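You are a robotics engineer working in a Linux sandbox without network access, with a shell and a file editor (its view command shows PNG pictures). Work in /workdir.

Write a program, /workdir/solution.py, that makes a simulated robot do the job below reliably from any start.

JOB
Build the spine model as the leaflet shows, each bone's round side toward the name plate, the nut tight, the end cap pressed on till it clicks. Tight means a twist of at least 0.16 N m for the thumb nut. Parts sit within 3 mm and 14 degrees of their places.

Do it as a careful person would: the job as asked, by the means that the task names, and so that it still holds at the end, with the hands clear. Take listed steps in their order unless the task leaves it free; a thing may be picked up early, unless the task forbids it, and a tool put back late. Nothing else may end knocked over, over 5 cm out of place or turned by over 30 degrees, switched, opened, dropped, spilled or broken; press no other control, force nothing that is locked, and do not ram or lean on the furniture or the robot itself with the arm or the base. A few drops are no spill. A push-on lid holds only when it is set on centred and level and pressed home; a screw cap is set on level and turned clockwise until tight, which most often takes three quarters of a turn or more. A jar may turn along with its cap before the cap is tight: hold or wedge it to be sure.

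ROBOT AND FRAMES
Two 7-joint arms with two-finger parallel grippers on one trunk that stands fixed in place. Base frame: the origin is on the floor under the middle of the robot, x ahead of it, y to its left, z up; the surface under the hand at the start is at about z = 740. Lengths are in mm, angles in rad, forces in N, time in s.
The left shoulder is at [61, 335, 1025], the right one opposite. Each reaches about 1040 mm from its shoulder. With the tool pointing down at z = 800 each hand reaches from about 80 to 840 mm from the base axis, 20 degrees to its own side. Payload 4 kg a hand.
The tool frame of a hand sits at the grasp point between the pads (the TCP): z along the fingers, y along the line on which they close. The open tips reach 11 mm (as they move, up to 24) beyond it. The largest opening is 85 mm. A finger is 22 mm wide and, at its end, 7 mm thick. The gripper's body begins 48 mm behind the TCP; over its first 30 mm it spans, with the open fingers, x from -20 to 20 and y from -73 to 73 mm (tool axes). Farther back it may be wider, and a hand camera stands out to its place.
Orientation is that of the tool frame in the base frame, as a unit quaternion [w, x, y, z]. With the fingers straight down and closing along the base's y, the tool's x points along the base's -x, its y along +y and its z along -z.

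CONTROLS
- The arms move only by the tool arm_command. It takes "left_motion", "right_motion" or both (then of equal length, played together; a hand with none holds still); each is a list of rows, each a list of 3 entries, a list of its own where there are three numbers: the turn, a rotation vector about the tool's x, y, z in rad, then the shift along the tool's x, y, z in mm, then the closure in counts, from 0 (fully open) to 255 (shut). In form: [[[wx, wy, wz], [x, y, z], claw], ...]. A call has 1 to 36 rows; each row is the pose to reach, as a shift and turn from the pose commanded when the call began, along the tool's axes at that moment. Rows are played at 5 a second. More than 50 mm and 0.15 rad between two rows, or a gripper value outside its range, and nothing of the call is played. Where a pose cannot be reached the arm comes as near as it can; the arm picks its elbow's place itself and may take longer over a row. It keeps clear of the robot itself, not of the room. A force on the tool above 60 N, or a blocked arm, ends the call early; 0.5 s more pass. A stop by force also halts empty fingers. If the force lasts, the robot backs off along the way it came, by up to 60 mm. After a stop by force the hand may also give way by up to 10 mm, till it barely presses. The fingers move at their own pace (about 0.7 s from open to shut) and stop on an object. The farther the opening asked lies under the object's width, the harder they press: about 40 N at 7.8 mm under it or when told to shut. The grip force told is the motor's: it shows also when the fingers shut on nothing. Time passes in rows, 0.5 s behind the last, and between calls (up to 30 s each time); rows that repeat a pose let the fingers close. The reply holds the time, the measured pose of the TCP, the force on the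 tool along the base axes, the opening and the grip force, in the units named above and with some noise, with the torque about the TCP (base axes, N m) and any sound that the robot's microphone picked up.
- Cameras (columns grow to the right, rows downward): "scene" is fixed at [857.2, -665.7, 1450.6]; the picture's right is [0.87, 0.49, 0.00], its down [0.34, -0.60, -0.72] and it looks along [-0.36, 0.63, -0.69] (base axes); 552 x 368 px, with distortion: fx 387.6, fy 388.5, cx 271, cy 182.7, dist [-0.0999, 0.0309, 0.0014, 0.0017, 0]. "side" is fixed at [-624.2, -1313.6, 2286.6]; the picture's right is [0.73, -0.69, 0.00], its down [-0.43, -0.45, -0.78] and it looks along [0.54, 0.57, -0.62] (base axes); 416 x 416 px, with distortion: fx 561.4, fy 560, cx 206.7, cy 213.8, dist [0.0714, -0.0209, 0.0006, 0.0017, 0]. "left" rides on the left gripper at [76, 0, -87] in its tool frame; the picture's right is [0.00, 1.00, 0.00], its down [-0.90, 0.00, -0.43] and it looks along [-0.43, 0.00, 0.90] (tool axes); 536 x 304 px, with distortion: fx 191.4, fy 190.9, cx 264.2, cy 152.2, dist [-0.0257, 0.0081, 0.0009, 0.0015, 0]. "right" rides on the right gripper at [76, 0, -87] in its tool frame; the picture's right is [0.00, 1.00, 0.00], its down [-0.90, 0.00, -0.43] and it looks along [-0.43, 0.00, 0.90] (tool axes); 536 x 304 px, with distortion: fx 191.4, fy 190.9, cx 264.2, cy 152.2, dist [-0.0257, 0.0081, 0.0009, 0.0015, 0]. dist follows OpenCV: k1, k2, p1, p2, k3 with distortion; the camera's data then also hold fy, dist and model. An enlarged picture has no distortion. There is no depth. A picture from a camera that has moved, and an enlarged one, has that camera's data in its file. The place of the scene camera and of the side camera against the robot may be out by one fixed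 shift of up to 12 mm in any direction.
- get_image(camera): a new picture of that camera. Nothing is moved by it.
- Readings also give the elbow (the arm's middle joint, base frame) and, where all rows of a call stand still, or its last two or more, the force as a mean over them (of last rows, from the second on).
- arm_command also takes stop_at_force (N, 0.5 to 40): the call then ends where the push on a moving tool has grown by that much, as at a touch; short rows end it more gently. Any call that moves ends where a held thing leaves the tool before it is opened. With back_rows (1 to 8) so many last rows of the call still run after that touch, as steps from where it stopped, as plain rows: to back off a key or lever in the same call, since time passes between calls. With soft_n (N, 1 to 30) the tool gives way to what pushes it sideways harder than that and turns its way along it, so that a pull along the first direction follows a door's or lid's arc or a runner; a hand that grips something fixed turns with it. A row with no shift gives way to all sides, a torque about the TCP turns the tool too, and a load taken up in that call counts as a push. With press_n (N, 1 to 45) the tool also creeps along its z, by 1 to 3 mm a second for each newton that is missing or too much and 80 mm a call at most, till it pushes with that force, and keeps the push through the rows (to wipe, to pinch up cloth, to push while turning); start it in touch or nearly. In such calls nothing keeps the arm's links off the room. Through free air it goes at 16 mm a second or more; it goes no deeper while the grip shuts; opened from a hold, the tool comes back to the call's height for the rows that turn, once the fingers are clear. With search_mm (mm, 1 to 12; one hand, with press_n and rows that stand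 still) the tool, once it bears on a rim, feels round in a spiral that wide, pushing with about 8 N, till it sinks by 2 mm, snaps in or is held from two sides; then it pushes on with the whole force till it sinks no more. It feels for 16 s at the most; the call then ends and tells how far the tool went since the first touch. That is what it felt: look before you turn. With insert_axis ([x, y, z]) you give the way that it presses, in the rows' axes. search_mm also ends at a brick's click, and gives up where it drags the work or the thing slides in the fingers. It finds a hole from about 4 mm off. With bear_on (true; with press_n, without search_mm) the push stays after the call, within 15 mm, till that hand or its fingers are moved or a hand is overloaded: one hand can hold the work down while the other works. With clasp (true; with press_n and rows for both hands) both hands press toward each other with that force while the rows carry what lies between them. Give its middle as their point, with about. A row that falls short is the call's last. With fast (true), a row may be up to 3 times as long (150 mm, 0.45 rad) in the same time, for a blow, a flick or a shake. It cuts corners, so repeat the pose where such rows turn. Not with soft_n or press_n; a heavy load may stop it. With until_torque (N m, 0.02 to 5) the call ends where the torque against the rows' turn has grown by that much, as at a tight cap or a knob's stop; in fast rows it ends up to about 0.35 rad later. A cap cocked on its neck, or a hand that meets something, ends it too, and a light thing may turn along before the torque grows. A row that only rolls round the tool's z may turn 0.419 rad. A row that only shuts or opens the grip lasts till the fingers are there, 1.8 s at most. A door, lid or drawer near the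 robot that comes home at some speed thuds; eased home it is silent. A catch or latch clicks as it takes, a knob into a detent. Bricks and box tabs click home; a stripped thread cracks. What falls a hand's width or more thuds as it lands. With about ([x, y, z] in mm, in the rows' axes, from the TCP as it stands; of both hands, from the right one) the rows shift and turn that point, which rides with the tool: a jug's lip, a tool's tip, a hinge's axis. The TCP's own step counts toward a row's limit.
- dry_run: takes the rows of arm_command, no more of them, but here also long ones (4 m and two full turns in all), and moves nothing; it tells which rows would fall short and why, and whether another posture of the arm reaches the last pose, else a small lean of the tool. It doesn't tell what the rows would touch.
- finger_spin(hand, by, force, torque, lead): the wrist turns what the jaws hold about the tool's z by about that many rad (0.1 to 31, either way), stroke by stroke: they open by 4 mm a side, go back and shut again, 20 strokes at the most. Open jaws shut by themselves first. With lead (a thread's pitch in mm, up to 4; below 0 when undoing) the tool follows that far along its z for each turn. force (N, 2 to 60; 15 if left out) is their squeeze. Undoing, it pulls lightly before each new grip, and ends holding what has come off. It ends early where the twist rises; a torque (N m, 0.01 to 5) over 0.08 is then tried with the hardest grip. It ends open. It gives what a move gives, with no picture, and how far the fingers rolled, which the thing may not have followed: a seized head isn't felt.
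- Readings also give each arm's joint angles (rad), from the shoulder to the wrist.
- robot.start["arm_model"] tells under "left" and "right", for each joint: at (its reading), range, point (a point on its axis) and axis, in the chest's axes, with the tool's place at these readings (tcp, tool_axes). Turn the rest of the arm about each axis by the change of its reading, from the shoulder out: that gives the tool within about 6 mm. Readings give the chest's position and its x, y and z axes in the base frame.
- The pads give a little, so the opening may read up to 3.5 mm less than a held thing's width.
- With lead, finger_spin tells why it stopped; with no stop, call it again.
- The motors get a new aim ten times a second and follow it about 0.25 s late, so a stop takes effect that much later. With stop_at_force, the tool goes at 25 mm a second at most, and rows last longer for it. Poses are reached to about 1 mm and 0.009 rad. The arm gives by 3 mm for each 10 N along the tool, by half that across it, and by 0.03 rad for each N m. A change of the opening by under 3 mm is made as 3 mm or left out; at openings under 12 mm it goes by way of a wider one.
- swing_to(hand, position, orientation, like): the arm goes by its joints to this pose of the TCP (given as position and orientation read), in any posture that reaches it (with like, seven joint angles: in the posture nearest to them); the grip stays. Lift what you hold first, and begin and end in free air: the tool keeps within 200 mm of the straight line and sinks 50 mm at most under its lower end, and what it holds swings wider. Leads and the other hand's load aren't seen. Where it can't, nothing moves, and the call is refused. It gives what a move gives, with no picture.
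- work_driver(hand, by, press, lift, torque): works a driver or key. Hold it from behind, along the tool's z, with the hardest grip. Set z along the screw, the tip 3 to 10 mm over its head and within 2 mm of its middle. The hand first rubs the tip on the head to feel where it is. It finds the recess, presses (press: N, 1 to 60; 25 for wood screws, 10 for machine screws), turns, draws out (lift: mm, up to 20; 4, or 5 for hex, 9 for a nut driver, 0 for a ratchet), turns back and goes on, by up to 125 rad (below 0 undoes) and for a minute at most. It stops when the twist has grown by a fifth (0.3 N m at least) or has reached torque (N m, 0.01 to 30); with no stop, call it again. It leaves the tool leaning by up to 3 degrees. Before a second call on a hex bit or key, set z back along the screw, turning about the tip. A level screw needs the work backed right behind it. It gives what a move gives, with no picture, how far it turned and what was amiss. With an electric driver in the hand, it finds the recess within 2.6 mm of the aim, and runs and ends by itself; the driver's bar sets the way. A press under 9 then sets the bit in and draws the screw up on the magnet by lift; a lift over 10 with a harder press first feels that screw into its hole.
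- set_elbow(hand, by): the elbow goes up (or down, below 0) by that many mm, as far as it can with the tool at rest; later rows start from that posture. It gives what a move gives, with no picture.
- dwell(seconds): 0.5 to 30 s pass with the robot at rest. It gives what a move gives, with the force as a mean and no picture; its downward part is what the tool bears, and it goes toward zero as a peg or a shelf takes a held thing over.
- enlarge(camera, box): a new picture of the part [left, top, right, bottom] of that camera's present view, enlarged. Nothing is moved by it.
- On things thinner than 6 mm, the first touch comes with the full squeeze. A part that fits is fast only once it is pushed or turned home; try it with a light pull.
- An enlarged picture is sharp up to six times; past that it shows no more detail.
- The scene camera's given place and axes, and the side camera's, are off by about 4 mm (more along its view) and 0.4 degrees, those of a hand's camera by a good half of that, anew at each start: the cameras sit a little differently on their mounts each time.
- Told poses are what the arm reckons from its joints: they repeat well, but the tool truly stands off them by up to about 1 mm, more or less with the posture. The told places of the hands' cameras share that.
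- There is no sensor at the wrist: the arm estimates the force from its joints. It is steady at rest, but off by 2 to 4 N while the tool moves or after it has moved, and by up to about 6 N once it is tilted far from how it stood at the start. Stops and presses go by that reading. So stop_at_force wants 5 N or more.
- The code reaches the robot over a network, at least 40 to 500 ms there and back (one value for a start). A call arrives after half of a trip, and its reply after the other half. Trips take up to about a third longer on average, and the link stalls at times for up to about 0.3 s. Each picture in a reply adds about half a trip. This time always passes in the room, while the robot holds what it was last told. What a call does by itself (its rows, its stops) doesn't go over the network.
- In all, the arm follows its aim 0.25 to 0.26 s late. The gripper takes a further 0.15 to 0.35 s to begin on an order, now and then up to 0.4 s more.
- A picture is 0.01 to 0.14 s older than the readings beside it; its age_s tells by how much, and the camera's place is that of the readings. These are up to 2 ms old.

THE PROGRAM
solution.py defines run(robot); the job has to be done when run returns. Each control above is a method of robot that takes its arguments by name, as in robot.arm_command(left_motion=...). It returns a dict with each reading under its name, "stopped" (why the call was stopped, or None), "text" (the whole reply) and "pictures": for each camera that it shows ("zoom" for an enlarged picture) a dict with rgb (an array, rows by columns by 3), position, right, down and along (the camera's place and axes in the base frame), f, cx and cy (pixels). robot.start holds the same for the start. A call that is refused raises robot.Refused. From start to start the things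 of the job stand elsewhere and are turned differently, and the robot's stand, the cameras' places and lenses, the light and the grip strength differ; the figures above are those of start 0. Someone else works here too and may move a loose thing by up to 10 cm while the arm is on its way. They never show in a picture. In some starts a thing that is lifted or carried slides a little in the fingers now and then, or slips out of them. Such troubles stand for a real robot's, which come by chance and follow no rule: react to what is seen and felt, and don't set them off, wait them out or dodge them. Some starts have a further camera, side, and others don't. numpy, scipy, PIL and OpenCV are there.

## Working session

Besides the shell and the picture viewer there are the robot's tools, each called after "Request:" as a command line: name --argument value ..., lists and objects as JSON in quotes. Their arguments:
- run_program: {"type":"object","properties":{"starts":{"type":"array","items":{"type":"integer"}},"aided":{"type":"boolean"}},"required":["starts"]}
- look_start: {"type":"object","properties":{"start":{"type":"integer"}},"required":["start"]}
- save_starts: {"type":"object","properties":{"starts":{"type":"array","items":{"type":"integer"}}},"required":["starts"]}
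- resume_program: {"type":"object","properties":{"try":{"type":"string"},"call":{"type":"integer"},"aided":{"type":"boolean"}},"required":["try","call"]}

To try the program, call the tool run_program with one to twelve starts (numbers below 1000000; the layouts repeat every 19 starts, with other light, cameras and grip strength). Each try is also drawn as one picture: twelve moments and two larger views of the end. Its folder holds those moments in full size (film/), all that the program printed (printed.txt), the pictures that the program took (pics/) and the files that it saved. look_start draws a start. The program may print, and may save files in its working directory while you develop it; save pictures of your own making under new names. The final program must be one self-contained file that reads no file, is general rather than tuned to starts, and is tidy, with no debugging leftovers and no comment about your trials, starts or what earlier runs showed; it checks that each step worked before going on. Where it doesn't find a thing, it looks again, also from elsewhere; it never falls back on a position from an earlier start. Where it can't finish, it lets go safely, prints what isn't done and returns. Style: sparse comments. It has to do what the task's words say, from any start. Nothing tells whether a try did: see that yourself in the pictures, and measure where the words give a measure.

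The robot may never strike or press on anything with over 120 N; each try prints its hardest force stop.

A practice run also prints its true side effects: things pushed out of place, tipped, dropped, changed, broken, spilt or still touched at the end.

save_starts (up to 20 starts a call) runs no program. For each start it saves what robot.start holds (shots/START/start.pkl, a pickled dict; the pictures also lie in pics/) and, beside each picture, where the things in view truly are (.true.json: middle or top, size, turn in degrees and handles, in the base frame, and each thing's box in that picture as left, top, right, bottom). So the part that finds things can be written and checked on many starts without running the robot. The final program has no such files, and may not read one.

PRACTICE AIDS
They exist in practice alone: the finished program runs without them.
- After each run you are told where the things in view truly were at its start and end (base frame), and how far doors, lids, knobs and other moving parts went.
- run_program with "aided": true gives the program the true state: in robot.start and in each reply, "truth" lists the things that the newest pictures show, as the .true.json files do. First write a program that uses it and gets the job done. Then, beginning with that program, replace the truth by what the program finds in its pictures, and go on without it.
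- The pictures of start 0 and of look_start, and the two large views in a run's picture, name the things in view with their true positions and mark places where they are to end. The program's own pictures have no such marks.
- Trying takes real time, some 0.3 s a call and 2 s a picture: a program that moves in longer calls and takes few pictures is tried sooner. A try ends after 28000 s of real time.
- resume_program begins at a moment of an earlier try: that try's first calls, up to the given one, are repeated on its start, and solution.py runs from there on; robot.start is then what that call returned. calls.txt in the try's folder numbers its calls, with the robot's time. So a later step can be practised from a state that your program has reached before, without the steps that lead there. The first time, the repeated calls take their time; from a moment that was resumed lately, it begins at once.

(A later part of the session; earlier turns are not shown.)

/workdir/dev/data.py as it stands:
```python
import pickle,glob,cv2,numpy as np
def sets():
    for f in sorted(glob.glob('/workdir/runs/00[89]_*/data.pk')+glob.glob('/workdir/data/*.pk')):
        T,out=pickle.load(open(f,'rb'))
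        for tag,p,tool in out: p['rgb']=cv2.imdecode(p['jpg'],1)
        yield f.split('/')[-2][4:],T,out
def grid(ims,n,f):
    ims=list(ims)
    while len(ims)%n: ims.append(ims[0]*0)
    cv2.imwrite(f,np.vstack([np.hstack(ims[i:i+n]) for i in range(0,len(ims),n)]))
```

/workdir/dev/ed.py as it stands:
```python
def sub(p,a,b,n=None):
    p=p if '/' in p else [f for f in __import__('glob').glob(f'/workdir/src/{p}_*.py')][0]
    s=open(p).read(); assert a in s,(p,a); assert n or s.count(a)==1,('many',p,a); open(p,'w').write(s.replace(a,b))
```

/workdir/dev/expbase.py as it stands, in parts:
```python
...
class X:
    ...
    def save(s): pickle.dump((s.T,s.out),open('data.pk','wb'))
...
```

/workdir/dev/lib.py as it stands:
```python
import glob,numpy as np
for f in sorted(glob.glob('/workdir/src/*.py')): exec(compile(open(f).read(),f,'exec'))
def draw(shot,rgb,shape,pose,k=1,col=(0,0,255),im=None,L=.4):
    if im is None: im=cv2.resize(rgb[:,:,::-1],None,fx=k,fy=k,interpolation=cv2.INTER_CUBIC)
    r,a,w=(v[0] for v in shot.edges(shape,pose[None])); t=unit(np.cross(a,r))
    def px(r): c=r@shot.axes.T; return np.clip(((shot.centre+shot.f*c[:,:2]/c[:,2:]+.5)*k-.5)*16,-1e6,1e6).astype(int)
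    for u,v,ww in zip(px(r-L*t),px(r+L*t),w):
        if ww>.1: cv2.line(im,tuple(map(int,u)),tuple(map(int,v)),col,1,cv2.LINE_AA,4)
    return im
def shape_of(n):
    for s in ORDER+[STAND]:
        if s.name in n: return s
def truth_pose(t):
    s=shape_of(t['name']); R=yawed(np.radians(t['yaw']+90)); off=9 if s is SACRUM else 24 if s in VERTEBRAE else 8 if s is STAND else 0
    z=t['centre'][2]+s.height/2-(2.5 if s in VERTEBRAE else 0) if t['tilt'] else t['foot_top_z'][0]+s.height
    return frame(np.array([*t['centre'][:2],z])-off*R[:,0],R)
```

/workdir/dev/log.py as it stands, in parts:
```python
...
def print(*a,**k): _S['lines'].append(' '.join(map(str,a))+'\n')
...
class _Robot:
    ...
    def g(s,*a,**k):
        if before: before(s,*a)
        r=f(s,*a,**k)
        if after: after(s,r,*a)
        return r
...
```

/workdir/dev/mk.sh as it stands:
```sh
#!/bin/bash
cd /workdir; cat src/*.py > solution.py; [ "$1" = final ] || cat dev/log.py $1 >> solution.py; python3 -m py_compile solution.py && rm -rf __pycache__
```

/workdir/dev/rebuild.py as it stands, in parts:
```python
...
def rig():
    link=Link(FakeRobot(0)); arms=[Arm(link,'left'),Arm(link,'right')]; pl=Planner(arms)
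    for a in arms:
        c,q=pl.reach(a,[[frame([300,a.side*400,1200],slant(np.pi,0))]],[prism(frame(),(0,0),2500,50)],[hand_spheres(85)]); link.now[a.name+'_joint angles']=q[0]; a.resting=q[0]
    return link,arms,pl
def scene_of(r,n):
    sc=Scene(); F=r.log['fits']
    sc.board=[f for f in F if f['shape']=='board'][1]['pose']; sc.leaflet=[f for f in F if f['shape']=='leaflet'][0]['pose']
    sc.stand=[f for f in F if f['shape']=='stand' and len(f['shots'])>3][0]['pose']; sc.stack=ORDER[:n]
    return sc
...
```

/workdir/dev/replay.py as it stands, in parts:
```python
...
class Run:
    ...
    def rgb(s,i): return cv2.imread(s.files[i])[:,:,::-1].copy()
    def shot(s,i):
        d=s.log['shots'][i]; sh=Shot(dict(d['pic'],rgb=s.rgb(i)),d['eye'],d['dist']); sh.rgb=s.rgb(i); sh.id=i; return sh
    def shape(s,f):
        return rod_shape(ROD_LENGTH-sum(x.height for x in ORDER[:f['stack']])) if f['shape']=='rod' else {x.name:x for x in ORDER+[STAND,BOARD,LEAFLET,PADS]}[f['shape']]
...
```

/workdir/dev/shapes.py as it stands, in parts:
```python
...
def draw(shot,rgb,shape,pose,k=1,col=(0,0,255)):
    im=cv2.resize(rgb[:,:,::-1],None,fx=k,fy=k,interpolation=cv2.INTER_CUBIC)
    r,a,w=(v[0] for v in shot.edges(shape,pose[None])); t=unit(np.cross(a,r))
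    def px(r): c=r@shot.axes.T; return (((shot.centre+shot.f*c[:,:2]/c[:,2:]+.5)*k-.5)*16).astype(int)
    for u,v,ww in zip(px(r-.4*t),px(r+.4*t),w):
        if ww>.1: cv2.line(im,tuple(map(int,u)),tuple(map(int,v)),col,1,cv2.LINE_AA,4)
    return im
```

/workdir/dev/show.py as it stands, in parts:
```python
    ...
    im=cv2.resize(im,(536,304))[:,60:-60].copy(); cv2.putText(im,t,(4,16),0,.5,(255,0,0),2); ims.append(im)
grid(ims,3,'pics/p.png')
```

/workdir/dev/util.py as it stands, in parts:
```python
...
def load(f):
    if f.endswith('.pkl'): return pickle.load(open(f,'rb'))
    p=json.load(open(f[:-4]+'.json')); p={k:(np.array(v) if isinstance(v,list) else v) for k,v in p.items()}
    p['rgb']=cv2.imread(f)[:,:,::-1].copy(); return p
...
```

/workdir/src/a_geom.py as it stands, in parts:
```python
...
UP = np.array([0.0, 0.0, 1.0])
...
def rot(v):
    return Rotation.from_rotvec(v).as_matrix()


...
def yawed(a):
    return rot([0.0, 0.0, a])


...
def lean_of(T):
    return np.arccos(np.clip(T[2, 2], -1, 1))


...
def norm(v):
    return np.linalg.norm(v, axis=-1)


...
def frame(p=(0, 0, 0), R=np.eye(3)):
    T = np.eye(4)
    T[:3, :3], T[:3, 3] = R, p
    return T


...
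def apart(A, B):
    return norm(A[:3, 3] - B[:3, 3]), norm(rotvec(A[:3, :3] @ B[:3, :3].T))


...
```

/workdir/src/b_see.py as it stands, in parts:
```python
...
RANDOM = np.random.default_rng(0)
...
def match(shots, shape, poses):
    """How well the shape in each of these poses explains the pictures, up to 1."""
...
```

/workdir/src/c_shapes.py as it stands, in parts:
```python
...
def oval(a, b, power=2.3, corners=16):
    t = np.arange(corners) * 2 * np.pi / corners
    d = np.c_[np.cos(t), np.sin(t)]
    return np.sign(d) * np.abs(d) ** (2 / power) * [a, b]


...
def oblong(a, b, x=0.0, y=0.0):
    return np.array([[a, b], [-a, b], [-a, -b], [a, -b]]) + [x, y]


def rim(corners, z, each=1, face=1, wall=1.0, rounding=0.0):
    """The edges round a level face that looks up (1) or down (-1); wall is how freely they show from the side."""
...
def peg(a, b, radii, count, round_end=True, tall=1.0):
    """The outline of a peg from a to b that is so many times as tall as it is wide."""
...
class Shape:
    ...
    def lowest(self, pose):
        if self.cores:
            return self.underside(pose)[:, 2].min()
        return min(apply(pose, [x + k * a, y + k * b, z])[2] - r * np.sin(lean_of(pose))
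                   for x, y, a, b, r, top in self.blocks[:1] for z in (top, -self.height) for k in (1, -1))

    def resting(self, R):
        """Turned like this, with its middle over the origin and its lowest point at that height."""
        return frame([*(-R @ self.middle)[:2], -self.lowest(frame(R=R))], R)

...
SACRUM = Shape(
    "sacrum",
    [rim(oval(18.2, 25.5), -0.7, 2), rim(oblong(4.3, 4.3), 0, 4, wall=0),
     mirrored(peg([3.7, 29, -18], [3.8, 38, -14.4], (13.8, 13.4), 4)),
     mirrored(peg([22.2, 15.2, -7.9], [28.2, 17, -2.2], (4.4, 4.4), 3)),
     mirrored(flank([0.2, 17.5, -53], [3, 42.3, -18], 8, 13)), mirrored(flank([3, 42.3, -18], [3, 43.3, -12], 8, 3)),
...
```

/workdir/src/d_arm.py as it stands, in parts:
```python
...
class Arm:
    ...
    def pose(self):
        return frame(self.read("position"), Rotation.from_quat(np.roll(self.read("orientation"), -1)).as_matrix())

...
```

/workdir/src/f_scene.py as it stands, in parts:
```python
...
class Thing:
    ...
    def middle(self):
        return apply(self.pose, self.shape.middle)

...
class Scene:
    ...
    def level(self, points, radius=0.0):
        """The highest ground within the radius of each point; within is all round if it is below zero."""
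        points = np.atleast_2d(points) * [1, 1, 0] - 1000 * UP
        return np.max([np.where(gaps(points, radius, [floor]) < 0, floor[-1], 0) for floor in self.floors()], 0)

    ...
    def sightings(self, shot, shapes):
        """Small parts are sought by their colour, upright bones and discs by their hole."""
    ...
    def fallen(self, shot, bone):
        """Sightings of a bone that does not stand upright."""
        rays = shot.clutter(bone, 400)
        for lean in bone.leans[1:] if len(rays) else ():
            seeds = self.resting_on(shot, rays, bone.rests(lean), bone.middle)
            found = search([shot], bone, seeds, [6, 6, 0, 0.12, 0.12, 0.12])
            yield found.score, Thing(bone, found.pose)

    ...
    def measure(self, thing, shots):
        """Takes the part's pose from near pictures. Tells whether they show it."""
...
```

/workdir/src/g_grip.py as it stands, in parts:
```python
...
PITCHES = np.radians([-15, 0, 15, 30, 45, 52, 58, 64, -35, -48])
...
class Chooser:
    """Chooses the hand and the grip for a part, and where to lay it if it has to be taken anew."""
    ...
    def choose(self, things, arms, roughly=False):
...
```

View /workdir/runs/044_start125/film.png

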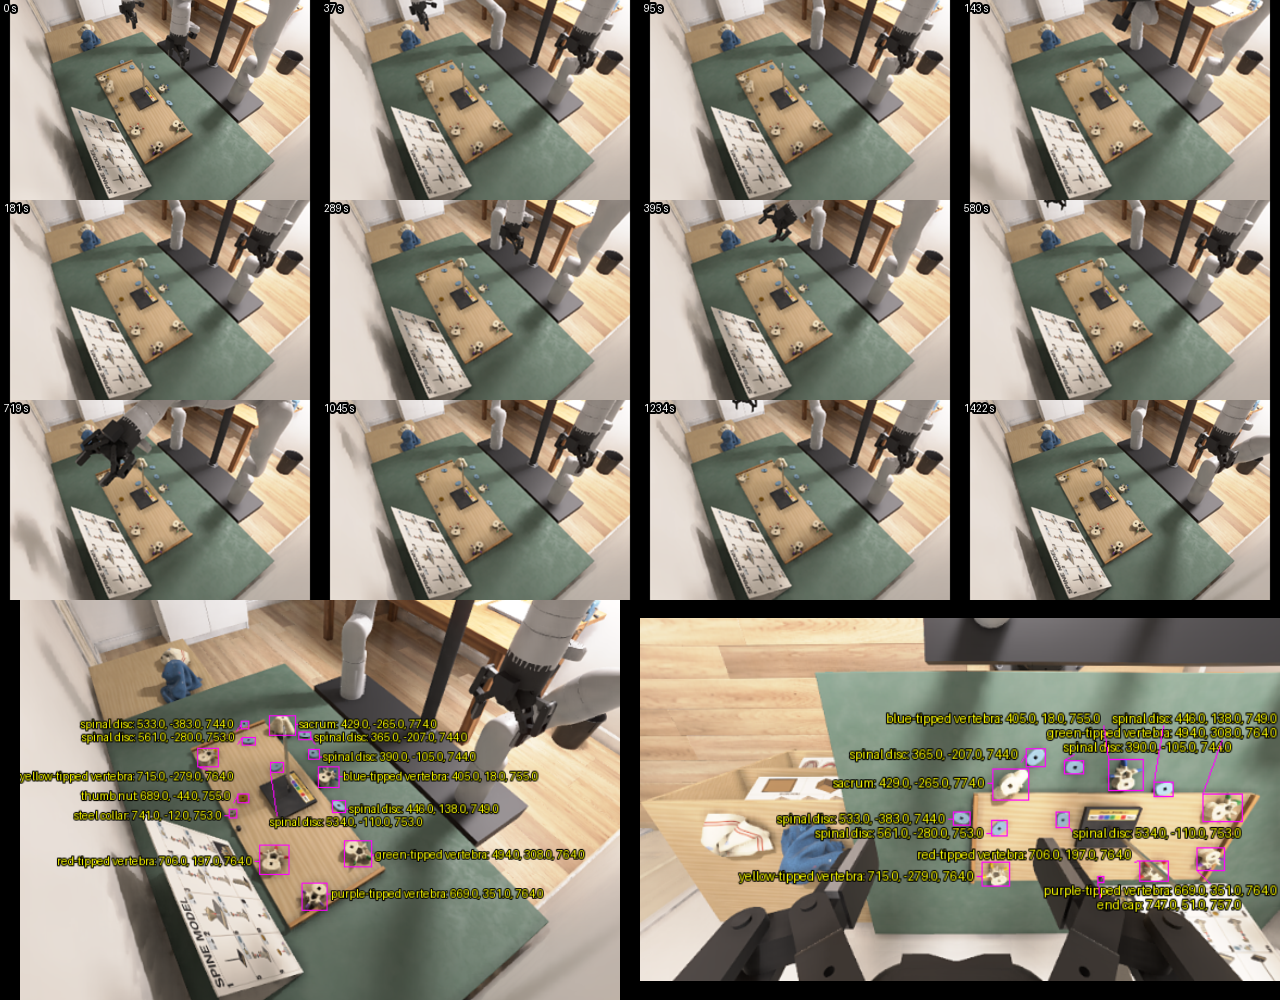

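```bash
cd /workdir && cat dev/rebuild.py dev/replay.py dev/log.py; ls runs/044_start125/film; ls runs/044_start125/pics | head -5; ls runs/044_start125/pics | wc -l
```

```text
from replay import *
from fake import FakeRobot
def rig():
    link=Link(FakeRobot(0)); arms=[Arm(link,'left'),Arm(link,'right')]; pl=Planner(arms)
    for a in arms:
        c,q=pl.reach(a,[[frame([300,a.side*400,1200],slant(np.pi,0))]],[prism(frame(),(0,0),2500,50)],[hand_spheres(85)]); link.now[a.name+'_joint angles']=q[0]; a.resting=q[0]
    return link,arms,pl
def scene_of(r,n):
    sc=Scene(); F=r.log['fits']
    sc.board=[f for f in F if f['shape']=='board'][1]['pose']; sc.leaflet=[f for f in F if f['shape']=='leaflet'][0]['pose']
    sc.stand=[f for f in F if f['shape']=='stand' and len(f['shots'])>3][0]['pose']; sc.stack=ORDER[:n]
    return sc
def why(pl,sc,thing,pose=None):
    pose=thing.pose if pose is None else pose
    P=sc.prisms(thing); from collections import Counter; C=Counter(); best=[]
    for g in grips(thing.shape,pose):
        T=pose@g.tool; way=picking_way(T); hands=picking_hands(g.width)
        rooms=np.array([[hand_room(W[None],h,[p]).min() for p in P] for W,h in zip(way,hands)]).min(0)
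        pitch=round(np.degrees(np.arccos(min(1,-T[2,2]))))
        if rooms.min()<LEAST_ROOM: C['hand',int(rooms.argmin())]+=1; continue
        for a in pl.arms:
            _,q=a.postures(way[0][None])
            if not len(q): C['noIK',a.name]+=1; continue
            q2,ok=a.solve(T,q,5); ok&=a.slack(q2)>0
            if not ok.any(): C['noIK2',a.name]+=1; continue
            h=hands[0][hands[0][:,3]>15]
            cl=np.minimum(pl.clearance(a,q,P,h),pl.clearance(a,q2,P,h))[ok]; i=cl.argmax()
            c,r=a.spheres(np.array([q[ok][i],q2[ok][i]]),h); m=np.array([free_room(c,r,[p]).min(0) for p in P])
            best.append((round(float(cl[i]),1),a.name,pitch,round(np.degrees(yaw_of(T))),tuple(map(int,np.unravel_index(m.argmin(),m.shape))),round(float(a.slack(q2[ok][i])),2)))
    print(len(P),'prisms',dict(C)); print(sorted(best,reverse=True)[:8])
from lib import *
import pickle,json,os
from data import grid
class Run:
    def __init__(s,pre):
        s.dir=sorted(glob.glob(f'/workdir/runs/{pre}*'))[-1]; s.log=pickle.load(open(s.dir+'/log.pk','rb'))
        s.files=sorted(glob.glob(s.dir+'/pics/*_zoom.png'),key=lambda f:int(os.path.basename(f).split('_')[0]))
    def rgb(s,i): return cv2.imread(s.files[i])[:,:,::-1].copy()
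    def shot(s,i):
        d=s.log['shots'][i]; sh=Shot(dict(d['pic'],rgb=s.rgb(i)),d['eye'],d['dist']); sh.rgb=s.rgb(i); sh.id=i; return sh
    def shape(s,f):
        return rod_shape(ROD_LENGTH-sum(x.height for x in ORDER[:f['stack']])) if f['shape']=='rod' else {x.name:x for x in ORDER+[STAND,BOARD,LEAFLET,PADS]}[f['shape']]
    def pics(s,f,pose=None):
        return [cv2.resize(draw(sh,sh.rgb,s.shape(f),f['pose'] if pose is None else pose),(536,304)) for sh in map(s.shot,f['shots'][:2])]


# ---- development log
import pickle as _pk, time as _time, os as _os, traceback as _tb
_LOG={'calls':[],'shots':[],'fits':[],'events':[]}; _S={'lines':[]}
_print=print
def print(*a,**k): _S['lines'].append(' '.join(map(str,a))+'\n')
def _say(*a):
    print(f"[{_S['job'].link.now['t']:.0f}|{_S['n']}]",*a,flush=True)
def _r(v,k=1): return '('+' '.join(f'{x+0:g}' for x in np.round(np.asarray(v,float).ravel(),k))+')'
class _Robot:
    def __init__(s,r): s._r=r; s.start=r.start; s.Refused=r.Refused
    def __getattr__(s,name):
        def call(**k):
            _S['n']+=1
            try: out=getattr(s._r,name)(**k)
            except s.Refused as e:
                n=_S['job'].link.now; _LOG['events'].append(('refused',name,k,{x:n[x] for x in n if 'joint' in x},str(e))); raise
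            if name=='swing_to':
                n=_S['job'].link.now; _LOG['events'].append(('swung',name,k,{x:n[x] for x in n if 'joint' in x},out[k['hand']+'_joint angles'],out['t']-n['t']))
            _S['reply']=out
            if name!='enlarge': _LOG['calls'].append((_S['n'],name,{a:(np.array([[*r[0],*r[1],r[2]] for r in b[-1:]],np.float32) if 'motion' in a else b) for a,b in k.items()},{a:b for a,b in out.items() if a not in('pictures','text','truth','arm_model')}))
            if name!='enlarge':
                if out.get('stopped') and 'as much as was asked' not in out['stopped']: _say('STOP',name,out['stopped'][:150])
                if out.get('heard'): _say('HEARD',out['heard'])
                if name=='finger_spin': _say('spin',out.get('fingers rolled'),out[k['hand']+'_position'])
            return out
        return call
_shot_init=Shot.__init__
def _init(s,picture,eye,distance):
    _shot_init(s,picture,eye,distance); s.id=len(_LOG['shots'])
    _LOG['shots'].append(dict(n=_S['n'],pic={k:v for k,v in picture.items() if k!='rgb'},eye=eye,dist=distance,truth=_S['reply'].get('truth')))
Shot.__init__=_init
_fit=fit
def fit(shots,shape,seeds,spread,tries=1500):
    r=_fit(shots,shape,seeds,spread,tries); who=__import__('sys')._getframe(1).f_code.co_name
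    if who=='grounded': who='measure'
    if who=='search': who=__import__('sys')._getframe(2).f_code.co_name; who={'measure':'<genexpr>'}.get(who,who)
    if who not in('sightings','fallen'):
        s0=np.reshape(seeds,(-1,4,4))[0]
        _LOG['fits'].append(dict(who=who,shots=[s.id for s in shots],shape=shape.name,seeds=np.array(seeds) if np.size(seeds)<200 else s0,spread=spread,pose=r.pose,score=r.score,snug=r.snug,stack=len(_S['job'].scene.stack)))
        if who not in('<genexpr>','<listcomp>') and (who!='find_stand' or shape is not STAND): _say(f"  {who[:9]} {shape.name[:6]} {r.score:.2f}/{r.snug:.2f} d",_r((r.pose-s0)[:3,3]),_r(np.degrees(rotvec(r.pose[:3,:3]@s0[:3,:3].T)),0),'#',shots[0].id)
    return r
def _wrap(cls,name,before=None,after=None):
    f=getattr(cls,name)
    def g(s,*a,**k):
        if before: before(s,*a)
        r=f(s,*a,**k)
        if after: after(s,r,*a)
        return r
    setattr(cls,name,g)
def _pick(s,p): _say('PICK',p.thing.shape.name,p.arm.name,'pitch',round(np.degrees(np.arccos(-p.grip.tool[2,2]))),'w',round(p.grip.width,1),'at',_r(p.thing.middle),'lean',round(np.degrees(lean_of(p.thing.pose))),'ASIDE' if p.aside is not None else '')
_wrap(Job,'pick',_pick,lambda s,r,p:_say('  held',p.arm.width,p.arm.read('gripper_force')))
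_wrap(Scene,'measure',None,lambda s,r,t,sh:_say('  measured',r,t.shape.name[:6],_r(t.middle),_r(t.pose[2,:3],2),round(match(sh,t.shape,t.pose[None])[0],2),'#',sh[0].id))
_wrap(Job,'drag',lambda s,t:_say('DRAG',t.shape.name,_r(t.middle)),lambda s,r,t:_say('  to',_r(t.middle)))
_wrap(Job,'lower',None,lambda s,r,arm,seated,drop,*a:_say('  lowered',r,_r((arm.pose-seated)[:3,3]),'F',_r(arm.read('contact_force')),'w',arm.width,'rod',_r(s.scene.stand[:2,3])))
_wrap(Job,'survey',None,lambda s,r:_say('SURVEY #%d stand'%len(_LOG['shots']),_r(s.scene.stand[:3,3]),_r(np.degrees(yaw_of(s.scene.stand))),' '.join(t.shape.name[:3]+_r(t.middle[:2],0)+('L%d'%np.degrees(lean_of(t.pose)))*int(lean_of(t.pose)>.5) for t in s.scene.loose)))
def _feel(s,r,T,*a):
    if r: _say('  touch',_r((s.pose-T)[:3,3]),_r(s.read('contact_force')))
_wrap(Arm,'feel',None,_feel)
def _move(s,r,T,*a):
    if not r and not s.is_at(T) and abs((s.pose-T)[2,3])<2: _say('SHORT',_r((s.pose-T)[:3,3]),_r(rotvec(s.pose[:3,:3]@T[:3,:3].T),3),'F',_r(s.read('contact_force')),'q',_r(s.joints,2))
_wrap(Arm,'move',None,_move)
_wrap(Arm,'press',None,lambda s,r,f,*a:_say('pressed',f,_r(s.pose[:3,3]),_r(s.read('contact_force'))))
_ji=Job.__init__
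def _jinit(s,robot): _S['job']=s; _ji(s,robot)
Job.__init__=_jinit
_run=run
def run(robot):
    _S['n']=0; t0=_time.process_time(); _LOG['truth']=robot.start.get('truth')
    try: _run(_Robot(robot))
    except Exception: print(_tb.format_exc()); _print(_tb.format_exc()[-600:])
    finally:
        _LOG['end']=_S['reply'].get('truth'); _pk.dump(_LOG,open('log.pk','wb')); open('log.txt','w').write(''.join(_S['lines']))
        _print('calls',_S['n'],'cpu',round(_time.process_time()-t0),'troubles',sum('Trouble' in l for l in _S['lines']),'|',_S['lines'][-1][:200])
00_0s.png
01_37s.png
02_95s.png
03_143s.png
04_181s.png
05_289s.png
06_395s.png
07_580s.png
08_719s.png
09_1045s.png
10_1234s.png
11_1422s.png
000_left.json
000_left.png
000_right.json
000_right.png
000_scene.json
710
```

```bash
cd /workdir && export OMP_NUM_THREADS=1 OPENBLAS_NUM_THREADS=1 && grep -o "SURVEY #[0-9]*\|sac([-0-9 ]*)L*[0-9]*" runs/044_start125/log.txt | paste -sd' ' ; cat dev/py; cat > dev/t50.py <<'E'
from rebuild import *
r=Run('044_start125')
P=np.array([429,-265,774.])
ims=[]
for i in list(range(23,45))+[185,186]:
    sh=r.shot(i); c=sh.axes@(P-sh.eye); uv=sh.centre+sh.f*c[:2]/c[2]
    if 0<uv[0]<sh.rgb.shape[1] and 0<uv[1]<sh.rgb.shape[0]:
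        im=cv2.resize(sh.rgb[:,:,::-1].copy(),(536,304)); cv2.putText(im,str(i),(4,16),0,.5,(255,0,0),2); ims.append(im); print(i,uv.round(),sh.rgb.shape)
grid(ims,3,'pics/p.png')
E
dev/py dev/t50.py
```

```text
SURVEY #22 sac(722 -152) SURVEY #45 sac(781 -1)L89 SURVEY #73 sac(499 -314)L94 SURVEY #101 sac(779 -171)L88 SURVEY #129 sac(889 -557)L89 SURVEY #157 sac(972 -524)L89 SURVEY #185 sac(422 -262) SURVEY #213 sac(985 -625)L88 SURVEY #239 sac(874 -124)L88 SURVEY #267 sac(872 -585)L88 SURVEY #295 sac(975 -433)L88 SURVEY #323 sac(979 -555)L89 SURVEY #351 sac(1045 19)L85
#!/bin/bash
PYTHONPATH=$PYTHONPATH:/workdir/dev:/workdir exec python3 "$@"
40 [260.  26.] (306, 536, 3)
41 [529. 282.] (306, 536, 3)
42 [149. 283.] (306, 536, 3)
43 [524.  66.] (306, 536, 3)
44 [144.  65.] (306, 536, 3)
185 [271. 132.] (306, 536, 3)
186 [271. 134.] (306, 536, 3)
```

View /workdir/pics/p.png

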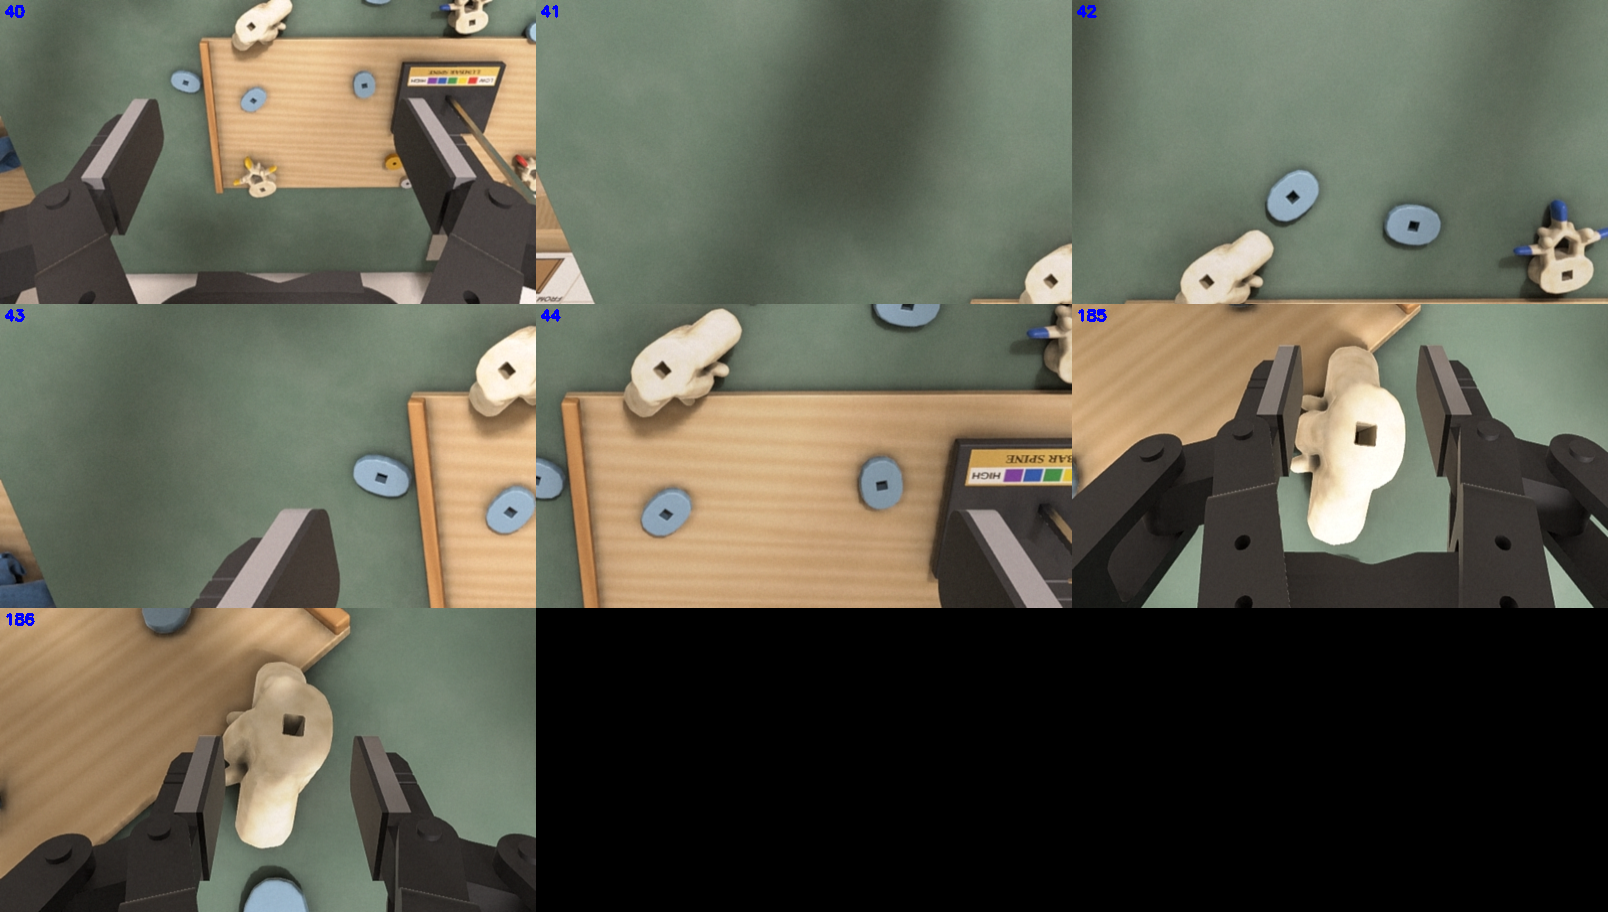

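```bash
cd /workdir && export OMP_NUM_THREADS=1 OPENBLAS_NUM_THREADS=1 && cat dev/ed.py dev/t34.py dev/t42.py dev/t28.py; cat dev/lib.py | head -40
```

```text
def sub(p,a,b,n=None):
    p=p if '/' in p else [f for f in __import__('glob').glob(f'/workdir/src/{p}_*.py')][0]
    s=open(p).read(); assert a in s,(p,a); assert n or s.count(a)==1,('many',p,a); open(p,'w').write(s.replace(a,b))
from rebuild import *
import sys
ims=[]
for a in sys.argv[1:]:
    run,i=a.split(':'); i=int(i); r=Run(run); sc=scene_of(r,0)
    f=max([f for f in r.log['fits'] if i in f['shots']],key=lambda f:f['score']); t=Thing(r.shape(f),f['pose']); sh=[r.shot(k) for k in f['shots']]
    G=[]; g=sc.grounded; sc.grounded=lambda *a:G.append(g(*a)) or G[-1]
    ok=sc.measure(t,sh); p=G[-1].pose
    im=draw(sh[0],sh[0].rgb,t.shape,p,L=.8); im=cv2.resize(im,(536,304))[20:-20,130:-130].copy()
    cv2.putText(im,f"{i} {t.shape.name[:3]} {ok} {np.degrees(lean_of(p)):.0f}",(4,16),0,.5,(255,0,0),2)
    cv2.putText(im,f"{G[-1].score:.2f}/{G[-1].snug:.2f} a{max(s.alone(t.shape,p) for s in sh):.2f} c{np.mean([s.colour_match(t.shape,p[None])[0] for s in sh]):.2f}",(4,36),0,.5,(255,0,0),2); ims.append(im)
grid(ims,5,'pics/p.png')
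from rebuild import *
import time
for run,k,p,n in [('039_start2',1,[691.6,-385,789],4),('039_start8',0,[704,164,789],2)]:
    r=Run(run); sc=scene_of(r,n); s=VERTEBRAE[k]
    S=[f['shots'] for f in r.log['fits'] if f['shape']=='stand' and len(f['shots'])>3]
    for ids in S[1 if k else 2:]:
        out=[]
        for i in ids:
            sh=r.shot(i)
            if not sh.sample(sh.colours,(np.array(p)-sh.eye)[None])[1][0]: continue
            best=search([sh],s,frame([*p[:2],749])@s.rests(-np.pi/2),[4,4,1,.1,.1,.12])
            got=[(round(float(a),2),int(norm(t.middle-p))) for a,t in sc.fallen(sh,s)]
            rays=sh.clutter(s,400); d=norm((sh.eye+rays*(sh.eye[2]-p[2])-p)[:,:2])
            out.append(f"#{i} true {best.score:.2f} got {got[0]} near {(d<12).sum()}")
        print(run,*out,sep=' | ',flush=True)
from rebuild import *
import time
link,arms,pl=rig(); r=Run('035_start67')
for shape,n,leans in((SACRUM,0,(75,-93)),(COLLAR,12,(90,)),(NUT,13,(90,180)),(CAP,14,(90,180))):
  sc=scene_of(r,n); ch=Chooser(pl,sc)
  for lean in leans:
    out=[]
    for k in range(6):
        while 1:
            p=RANDOM.uniform([330,-450,0],[790,200,0]); p[2]=sc.level(p,shape.radius)[0]
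            if p[2]<760: break
        t=Thing(shape,frame(p,yawed(RANDOM.uniform(0,7)))@shape.resting(rot([0,np.radians(lean),0]))); sc.loose=[t]; t0=time.time()
        try: pn=ch.choose([t],arms); o='rod' if pn.aside is None else f'{np.degrees(lean_of(pn.aside)):.0f}'+f'/{np.degrees(np.arcsin(pn.aside[2,1])):.0f}'*(shape is SACRUM)+f'+{shape.lowest(pn.aside)-sc.level(pn.aside[:3,3])[0]:.0f}'
        except Beyond: o=f'BEYOND{p[:2].round()}'
        out.append(f'{o}({time.time()-t0:.0f}s)')
    print(shape.name,lean,*out,flush=True)
import glob,numpy as np
for f in sorted(glob.glob('/workdir/src/*.py')): exec(compile(open(f).read(),f,'exec'))
def draw(shot,rgb,shape,pose,k=1,col=(0,0,255),im=None,L=.4):
    if im is None: im=cv2.resize(rgb[:,:,::-1],None,fx=k,fy=k,interpolation=cv2.INTER_CUBIC)
    r,a,w=(v[0] for v in shot.edges(shape,pose[None])); t=unit(np.cross(a,r))
    def px(r): c=r@shot.axes.T; return np.clip(((shot.centre+shot.f*c[:,:2]/c[:,2:]+.5)*k-.5)*16,-1e6,1e6).astype(int)
    for u,v,ww in zip(px(r-L*t),px(r+L*t),w):
        if ww>.1: cv2.line(im,tuple(map(int,u)),tuple(map(int,v)),col,1,cv2.LINE_AA,4)
    return im
def shape_of(n):
    for s in ORDER+[STAND]:
        if s.name in n: return s
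def truth_pose(t):
    s=shape_of(t['name']); R=yawed(np.radians(t['yaw']+90)); off=9 if s is SACRUM else 24 if s in VERTEBRAE else 8 if s is STAND else 0
    z=t['centre'][2]+s.height/2-(2.5 if s in VERTEBRAE else 0) if t['tilt'] else t['foot_top_z'][0]+s.height
    return frame(np.array([*t['centre'][:2],z])-off*R[:,0],R)
```

```bash
cd /workdir && export OMP_NUM_THREADS=1 OPENBLAS_NUM_THREADS=1 && cat > /tmp/e.py <<'E'
from ed import sub
sub('c',"""rim(oval(13.3, 20.7) - [3.3, 0], -59.5, 1, -1),
     peg([20.3, 0, -20], [16, 0, -48], (10.3, 6.4), 4, False),""","""rim(oval(13.3, 20.7) - [3.3, 0], -59.5, 1, -1),
     rim(oblong(4.3, 4.3), -59.5, 4, -1, wall=0), peg([20.3, 0, -20], [16, 0, -48], (10.3, 6.4), 4, False),""")
sub('c',"leans=(0, 75, -93), stations","leans=(0, 75, -93, -177), stations")
E
dev/py /tmp/e.py; cat > dev/t51.py <<'E'
from rebuild import *
r=Run('044_start125'); sc=scene_of(r,0)
t=Thing(SACRUM,frame([422,-262,800])); sh=[r.shot(185),r.shot(186)]
G=[]; g=sc.grounded; sc.grounded=lambda *a:G.append(g(*a)) or G[-1]
ok=sc.measure(t,sh); f=G[-1]; print(ok,f.score,f.snug,t.middle,t.pose[2,:3].round(2),SACRUM.lowest(t.pose))
ims=[cv2.resize(draw(s,s.rgb,SACRUM,f.pose,k=2,L=.8),(1072,612))[:,200:-200] for s in sh]
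for i in (42,43,44):
    s=r.shot(i); print(i,'true',match([s],SACRUM,f.pose[None]).round(2),[(round(float(a),2),int(norm(x.middle-t.middle))) for a,x in sc.fallen(s,SACRUM)],[(round(float(a),2),int(norm(x.middle-t.middle))) for a,x in sc.sightings(s,[SACRUM])])
np.save('/tmp/sac.npy',f.pose)
grid(ims,2,'pics/p.png')
E
dev/py dev/t51.py
```

```text
False 0.3172678757958043 0.4569082220332805 [ 429.25 -262.    770.25] [0. 0. 1.] 740.5
42 true [0.29] [(0.16, 275), (0.21, 5), (0.3, 4)] [(0.23, 144), (0.22, 104)]
43 true [0.13] [(0.17, 82), (0.26, 149), (0.25, 126)] [(0.21, 7)]
44 true [0.33] [(0.22, 191), (0.27, 91), (0.33, 5)] [(0.35, 5)]
```

View /workdir/pics/p.png

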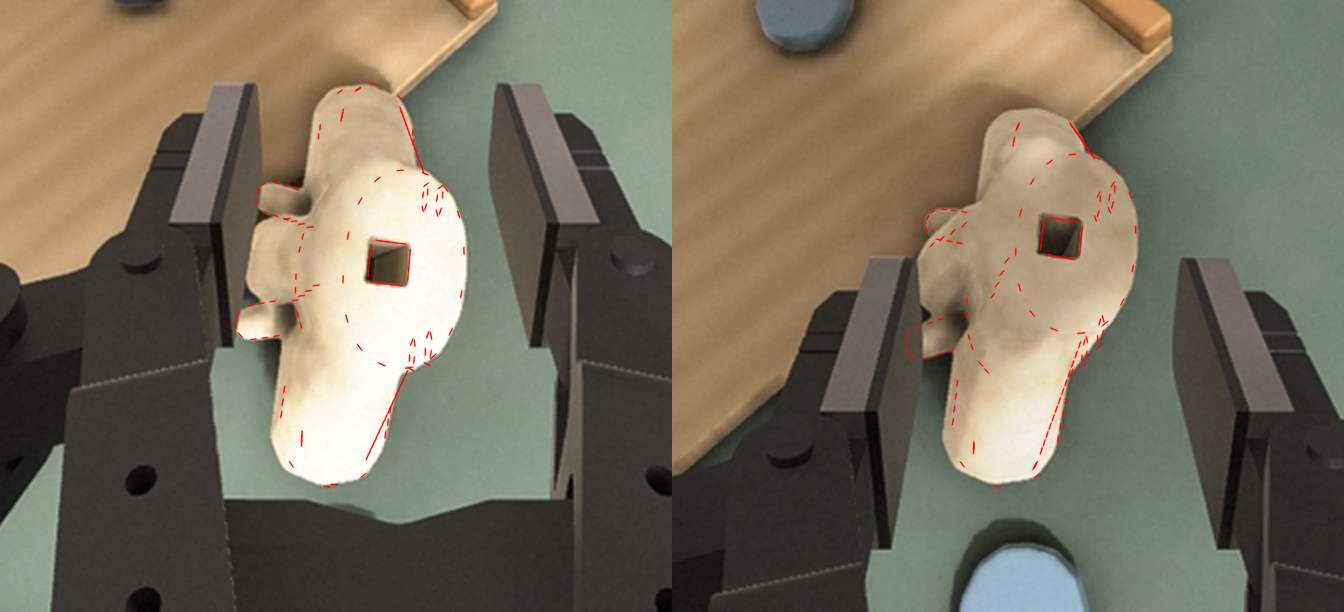

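```bash
cd /workdir && export OMP_NUM_THREADS=1 OPENBLAS_NUM_THREADS=1 && cat dev/t43.py; cat > /tmp/e.py <<'E'
from ed import sub
sub('c',"""peg([20.3, 0, -20], [16, 0, -48], (10.3, 6.4), 4, False),""","""peg([20.3, 0, -20], [16, 0, -48], (10.3, 6.4), 4, False),
     peg([20, 0, -22], [21, 0, -22], (10.3, 10.3), 2),""")
E
dev/py /tmp/e.py; dev/py dev/t51.py; cat > dev/t52.py <<'E'
from rebuild import *
import glob
out=[]
for d in sorted(glob.glob('/workdir/runs/04[04]_start*/log.pk'))[::2]:
    r=Run(d.split('/')[-2]); sc=scene_of(r,0)
    f=[f for f in r.log['fits'] if f['shape']=='sacrum' and f['who']=='measure'][0]
    t=Thing(SACRUM,f['pose']); sh=[r.shot(k) for k in f['shots']]; ok=sc.measure(t,sh)
    print(d.split('/')[-2],ok,round(f['score'],2),match(sh,SACRUM,t.pose[None]).round(2),np.round(apart(t.pose,f['pose']),2),flush=True)
E
dev/py dev/t52.py
```

```text
from rebuild import *
import sys
V={}
for d in sorted(glob.glob('runs/038*'))[::2]:
    r=Run(os.path.basename(d)); sc=scene_of(r,0); done=set()
    for f in r.log['fits']:
        s=r.shape(f); key=(f['who'],s.name)
        if key in done or not(s.cores or s is NUT) or f['who'] not in('measure','pick','in_hand','mount') or f['score']<.25 or lean_of(f['pose'])>.3: continue
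        done.add(key); sh=[r.shot(i) for i in f['shots']]; name=(f['who'],'vert' if 'vert' in s.name else s.name)
        if f['who']=='measure':
            t=Thing(s,f['pose']); ok=sc.measure(t,sh); p=t.pose
            if not ok or lean_of(p)>.3: print('BAD',d,f['shots'],s.name)
            score=match(sh,s,p[None])[0]
        else: p,score,_=fit(sh,s,f['seeds'],f['spread'])
        V.setdefault(name,[]).append([score,score-f['score'],*apart(p,f['pose'])])
for k,v in V.items(): v=np.array(v); print(k,len(v),'min score %.2f change %.2f..%.2f  moved max %.1f mm %.1f deg'%(v[:,0].min(),v[:,1].min(),v[:,1].max(),v[:,2].max(),np.degrees(v[:,3].max())))
False 0.32066490634134415 0.46354486884444734 [ 429.25 -262.    770.25] [0. 0. 1.] 740.5
42 true [0.27] [(0.17, 276), (0.19, 5), (0.27, 5)] [(0.22, 145), (0.2, 104)]
43 true [0.1] [(0.19, 82), (0.26, 138), (0.23, 119)] [(0.19, 8)]
44 true [0.3] [(0.23, 187), (0.23, 91), (0.26, 5)] [(0.31, 5)]
040_start112 True 0.6 [0.57] [0.04 0.  ]
040_start114 True 0.62 [0.57] [0.04 0.  ]
040_start116 True 0.64 [0.58] [0.03 0.  ]
040_start118 True 0.53 [0.48] [0.06 0.01]
040_start120 True 0.52 [0.48] [0.01 0.  ]
040_start122 True 0.66 [0.6] [0.04 0.  ]
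044_start124 True 0.55 [0.5] [0.04 0.  ]
044_start127 True 0.55 [0.53] [2.58 0.08]
044_start129 True 0.66 [0.59] [0.02 0.  ]
044_start132 True 0.67 [0.61] [0.04 0.  ]
044_start134 True 0.57 [0.53] [0.01 0.  ]
```

View /workdir/pics/p.png

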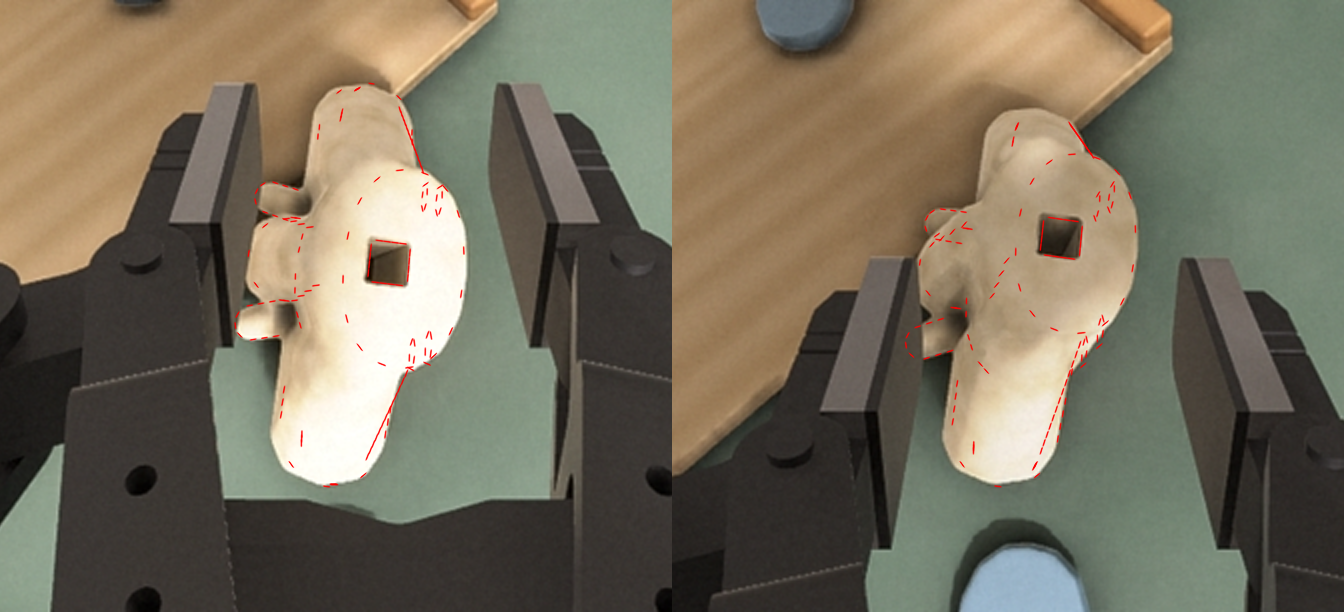

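```bash
cd /workdir && export OMP_NUM_THREADS=1 OPENBLAS_NUM_THREADS=1 && cat > /tmp/e.py <<'E'
from ed import sub
sub('c',"""
     peg([20, 0, -22], [21, 0, -22], (10.3, 10.3), 2),""","")
sub('c',"(75, 0)), cores=[((0, 0, -29.75), (17, 32, 31))])","""(75, 0)),
    cores=[((0, 0, -29.75), (17, 32, 31)), ((-3.3, 0, -58.5), (18, 28, 4))])""")
E
dev/py /tmp/e.py; dev/py dev/t51.py; dev/py dev/t52.py; grep -l "lean 9[0-9]\|lean 8[0-9]\|lean 7[0-9]" runs/*/log.txt | xargs grep -H "measured True sacrum" | awk '$8 !~ /0\.9|^1\)/' | grep -v " 1) \| 0.99) " | cut -c1-130 | tail -12
```

```text
True 0.3596119777093244 0.4957656865859659 [ 428.92909545 -265.50686787  774.79021383] [ 0.27  0.03 -0.96] 740.0
42 true [0.35] [(0.16, 281), (0.2, 5), (0.36, 3)] [(0.23, 147), (0.22, 106)]
43 true [0.13] [(0.27, 81), (0.26, 147), (0.24, 124)] [(0.21, 8)]
44 true [0.39] [(0.3, 195), (0.27, 89), (0.39, 2)] [(0.35, 6)]
040_start112 True 0.6 [0.6] [0.01 0.  ]
040_start114 True 0.62 [0.62] [0.02 0.  ]
040_start116 True 0.64 [0.64] [0.03 0.  ]
040_start118 True 0.53 [0.53] [0.04 0.  ]
040_start120 True 0.52 [0.53] [0.01 0.  ]
040_start122 True 0.66 [0.66] [0.03 0.  ]
044_start124 True 0.55 [0.55] [0.02 0.  ]
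044_start127 True 0.55 [0.56] [0.08 0.  ]
044_start129 True 0.66 [0.66] [0.02 0.  ]
044_start132 True 0.67 [0.66] [0.07 0.  ]
044_start134 True 0.57 [0.57] [0.03 0.  ]
runs/035_start8/log.txt:[442|243]   measured True sacrum (679.9 -157.7 774.6) (1 0.08 -0.01) 0.49 # 84
runs/035_start8/log.txt:[474|262]   measured True sacrum (681.3 -156.1 775.7) (1 0.07 -0.05) 0.47 # 87
runs/035_start8/log.txt:[507|281]   measured True sacrum (680.4 -157.7 775.3) (1 -0.07 -0.02) 0.46 # 90
```

```bash
cd /workdir && export OMP_NUM_THREADS=1 OPENBLAS_NUM_THREADS=1 && cat > /tmp/e.py <<'E'
from ed import sub
sub('c',"""# whether the hand may slant much, how much worse than the best hold this is, and the side that has to be up.
Hold = namedtuple("Hold", "middle across width depth slants cost side", defaults=[True, 0.0, None])""",
"""# in how many ways the hand may slant far, how much worse than the best hold this is, and the side that has to be up.
Hold = namedtuple("Hold", "middle across width depth slants cost side", defaults=[2, 0.0, None])""")
sub('c',"BLADE, 8, True, 2.0),","BLADE, 8, 2, 2.0),")
sub('c',"2 * b - 0.6, 10, False, 0.0, -UP)]","2 * b - 0.6, 10, 0, 0.0, -UP)]")
sub('c',"""*(Hold((4, 35 * wing, -17), (way, 0, 0), 29.6, 12, way == wing) for wing in (-1, 1)),""",
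"""*(Hold((4, 35 * wing, -17), (way, 0, 0), 29.6, depth, way == wing * up, side=up * UP)
          for wing in (-1, 1) for up, depth in ((1, 12), (-1, 9))),""")
sub('g',"""    up, count = (UP, 7) if lean_of(pose) < 0.9 else (pose[2, :3], None)""","""    up, pitches = (UP, PITCHES[:7]) if lean_of(pose) < 0.9 else (pose[2, :3], PITCHES)""")
sub('g',"PITCHES[:count if hold.slants else 3]:","pitches[:(3, 8, None)[hold.slants]]:")
E
dev/py /tmp/e.py; cat > dev/t53.py <<'E'
from rebuild import *
import time
link,arms,pl=rig(); r=Run('044_start125'); shape=SACRUM
sc=scene_of(r,0); ch=Chooser(pl,sc)
for k in range(9):
    while 1:
        p=RANDOM.uniform([330,-350,0],[790,350,0]); p[2]=sc.level(p,shape.radius)[0]
        if p[2]<760: break
    t=Thing(shape,frame(p,yawed(RANDOM.uniform(0,7)))@shape.resting(rot([0,np.radians(-177),0])) if k else np.load('/tmp/sac.npy')); sc.loose=[t]; t0=time.time()
    try: pn=ch.choose([t],arms); o='rod' if pn.aside is None else f'{np.degrees(lean_of(pn.aside)):.0f}'+f'/{np.degrees(np.arcsin(pn.aside[2,1])):.0f}'*(shape is SACRUM)+f'+{shape.lowest(pn.aside)-sc.level(pn.aside[:3,3])[0]:.0f} tool z {pn.grip.tool[:3,2].round(2)} {(pn.aside@pn.grip.tool)[2,2]:.2f}'
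    except Beyond: o=f'BEYOND'
    print(t.middle.round(),f'{o}({time.time()-t0:.0f}s)',flush=True)
E
dev/py dev/t53.py
```

```text
[ 429. -266.  775.] 90/-62+0 tool z [0.   0.23 0.97] -0.20(0s)
[389. 158. 771.] 90/-62+0 tool z [0.   0.26 0.97] -0.23(0s)
[779. -95. 780.] 90/-62+0 tool z [0.   0.71 0.71] -0.62(0s)
[ 401. -127.  771.] 90/-62+0 tool z [0.   0.71 0.71] -0.62(0s)
[ 717. -260.  780.] 90/-62+0 tool z [0.   0.26 0.97] -0.23(0s)
[461. 305. 780.] 90/-62+0 tool z [0.   0.26 0.97] -0.23(0s)
[ 767. -265.  780.] 90/62+0 tool z [ 0.   -0.26  0.97] -0.23(1s)
[381.  56. 771.] 90/-62+0 tool z [0.   0.26 0.97] -0.23(0s)
[ 612. -300.  791.] 90/-62+0 tool z [0.   0.26 0.97] -0.23(0s)
```

```bash
cd /workdir && cat dev/exp8.py; sed -n 58,68p runs/044_start125/calls.txt | cut -c1-150
```

```text
# ---- resume with N parts on the rod
N_ON,N_TO=4,6
def _run(robot):
    _print(sorted(robot.start), sorted(robot.start.get('pictures',{})))
    if 'left' not in robot.start.get('pictures',{}) or 'right' not in robot.start['pictures']:
        robot.start=dict(robot.start,pictures={n:robot._r.get_image(camera=n)['pictures'][n] for n in('left','right')})
    job=Job(robot); sc=job.scene; sc.stack=ORDER[:N_ON]
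    for arm in job.arms: job.attempt(job.lift,arm)
    for k in range(24):
        if len(sc.stack)<N_TO: job.attempt(job.step)
    job.finish()
58 116.5 s enlarge
59 118.3 s arm_command
60 119.5 s arm_command
61 121.3 s swing_to
62 123.2 s swing_to
63 124.0 s arm_command
64 125.6 s arm_command
65 129.1 s swing_to
66 132.6 s swing_to
67 136.0 s swing_to
68 139.3 s swing_to
```

```bash
cd /workdir && sed -i 's/^N_ON,N_TO=.*/N_ON,N_TO=0,1/' dev/exp8.py && dev/mk.sh dev/exp8.py && echo ok
```

```text
ok
```

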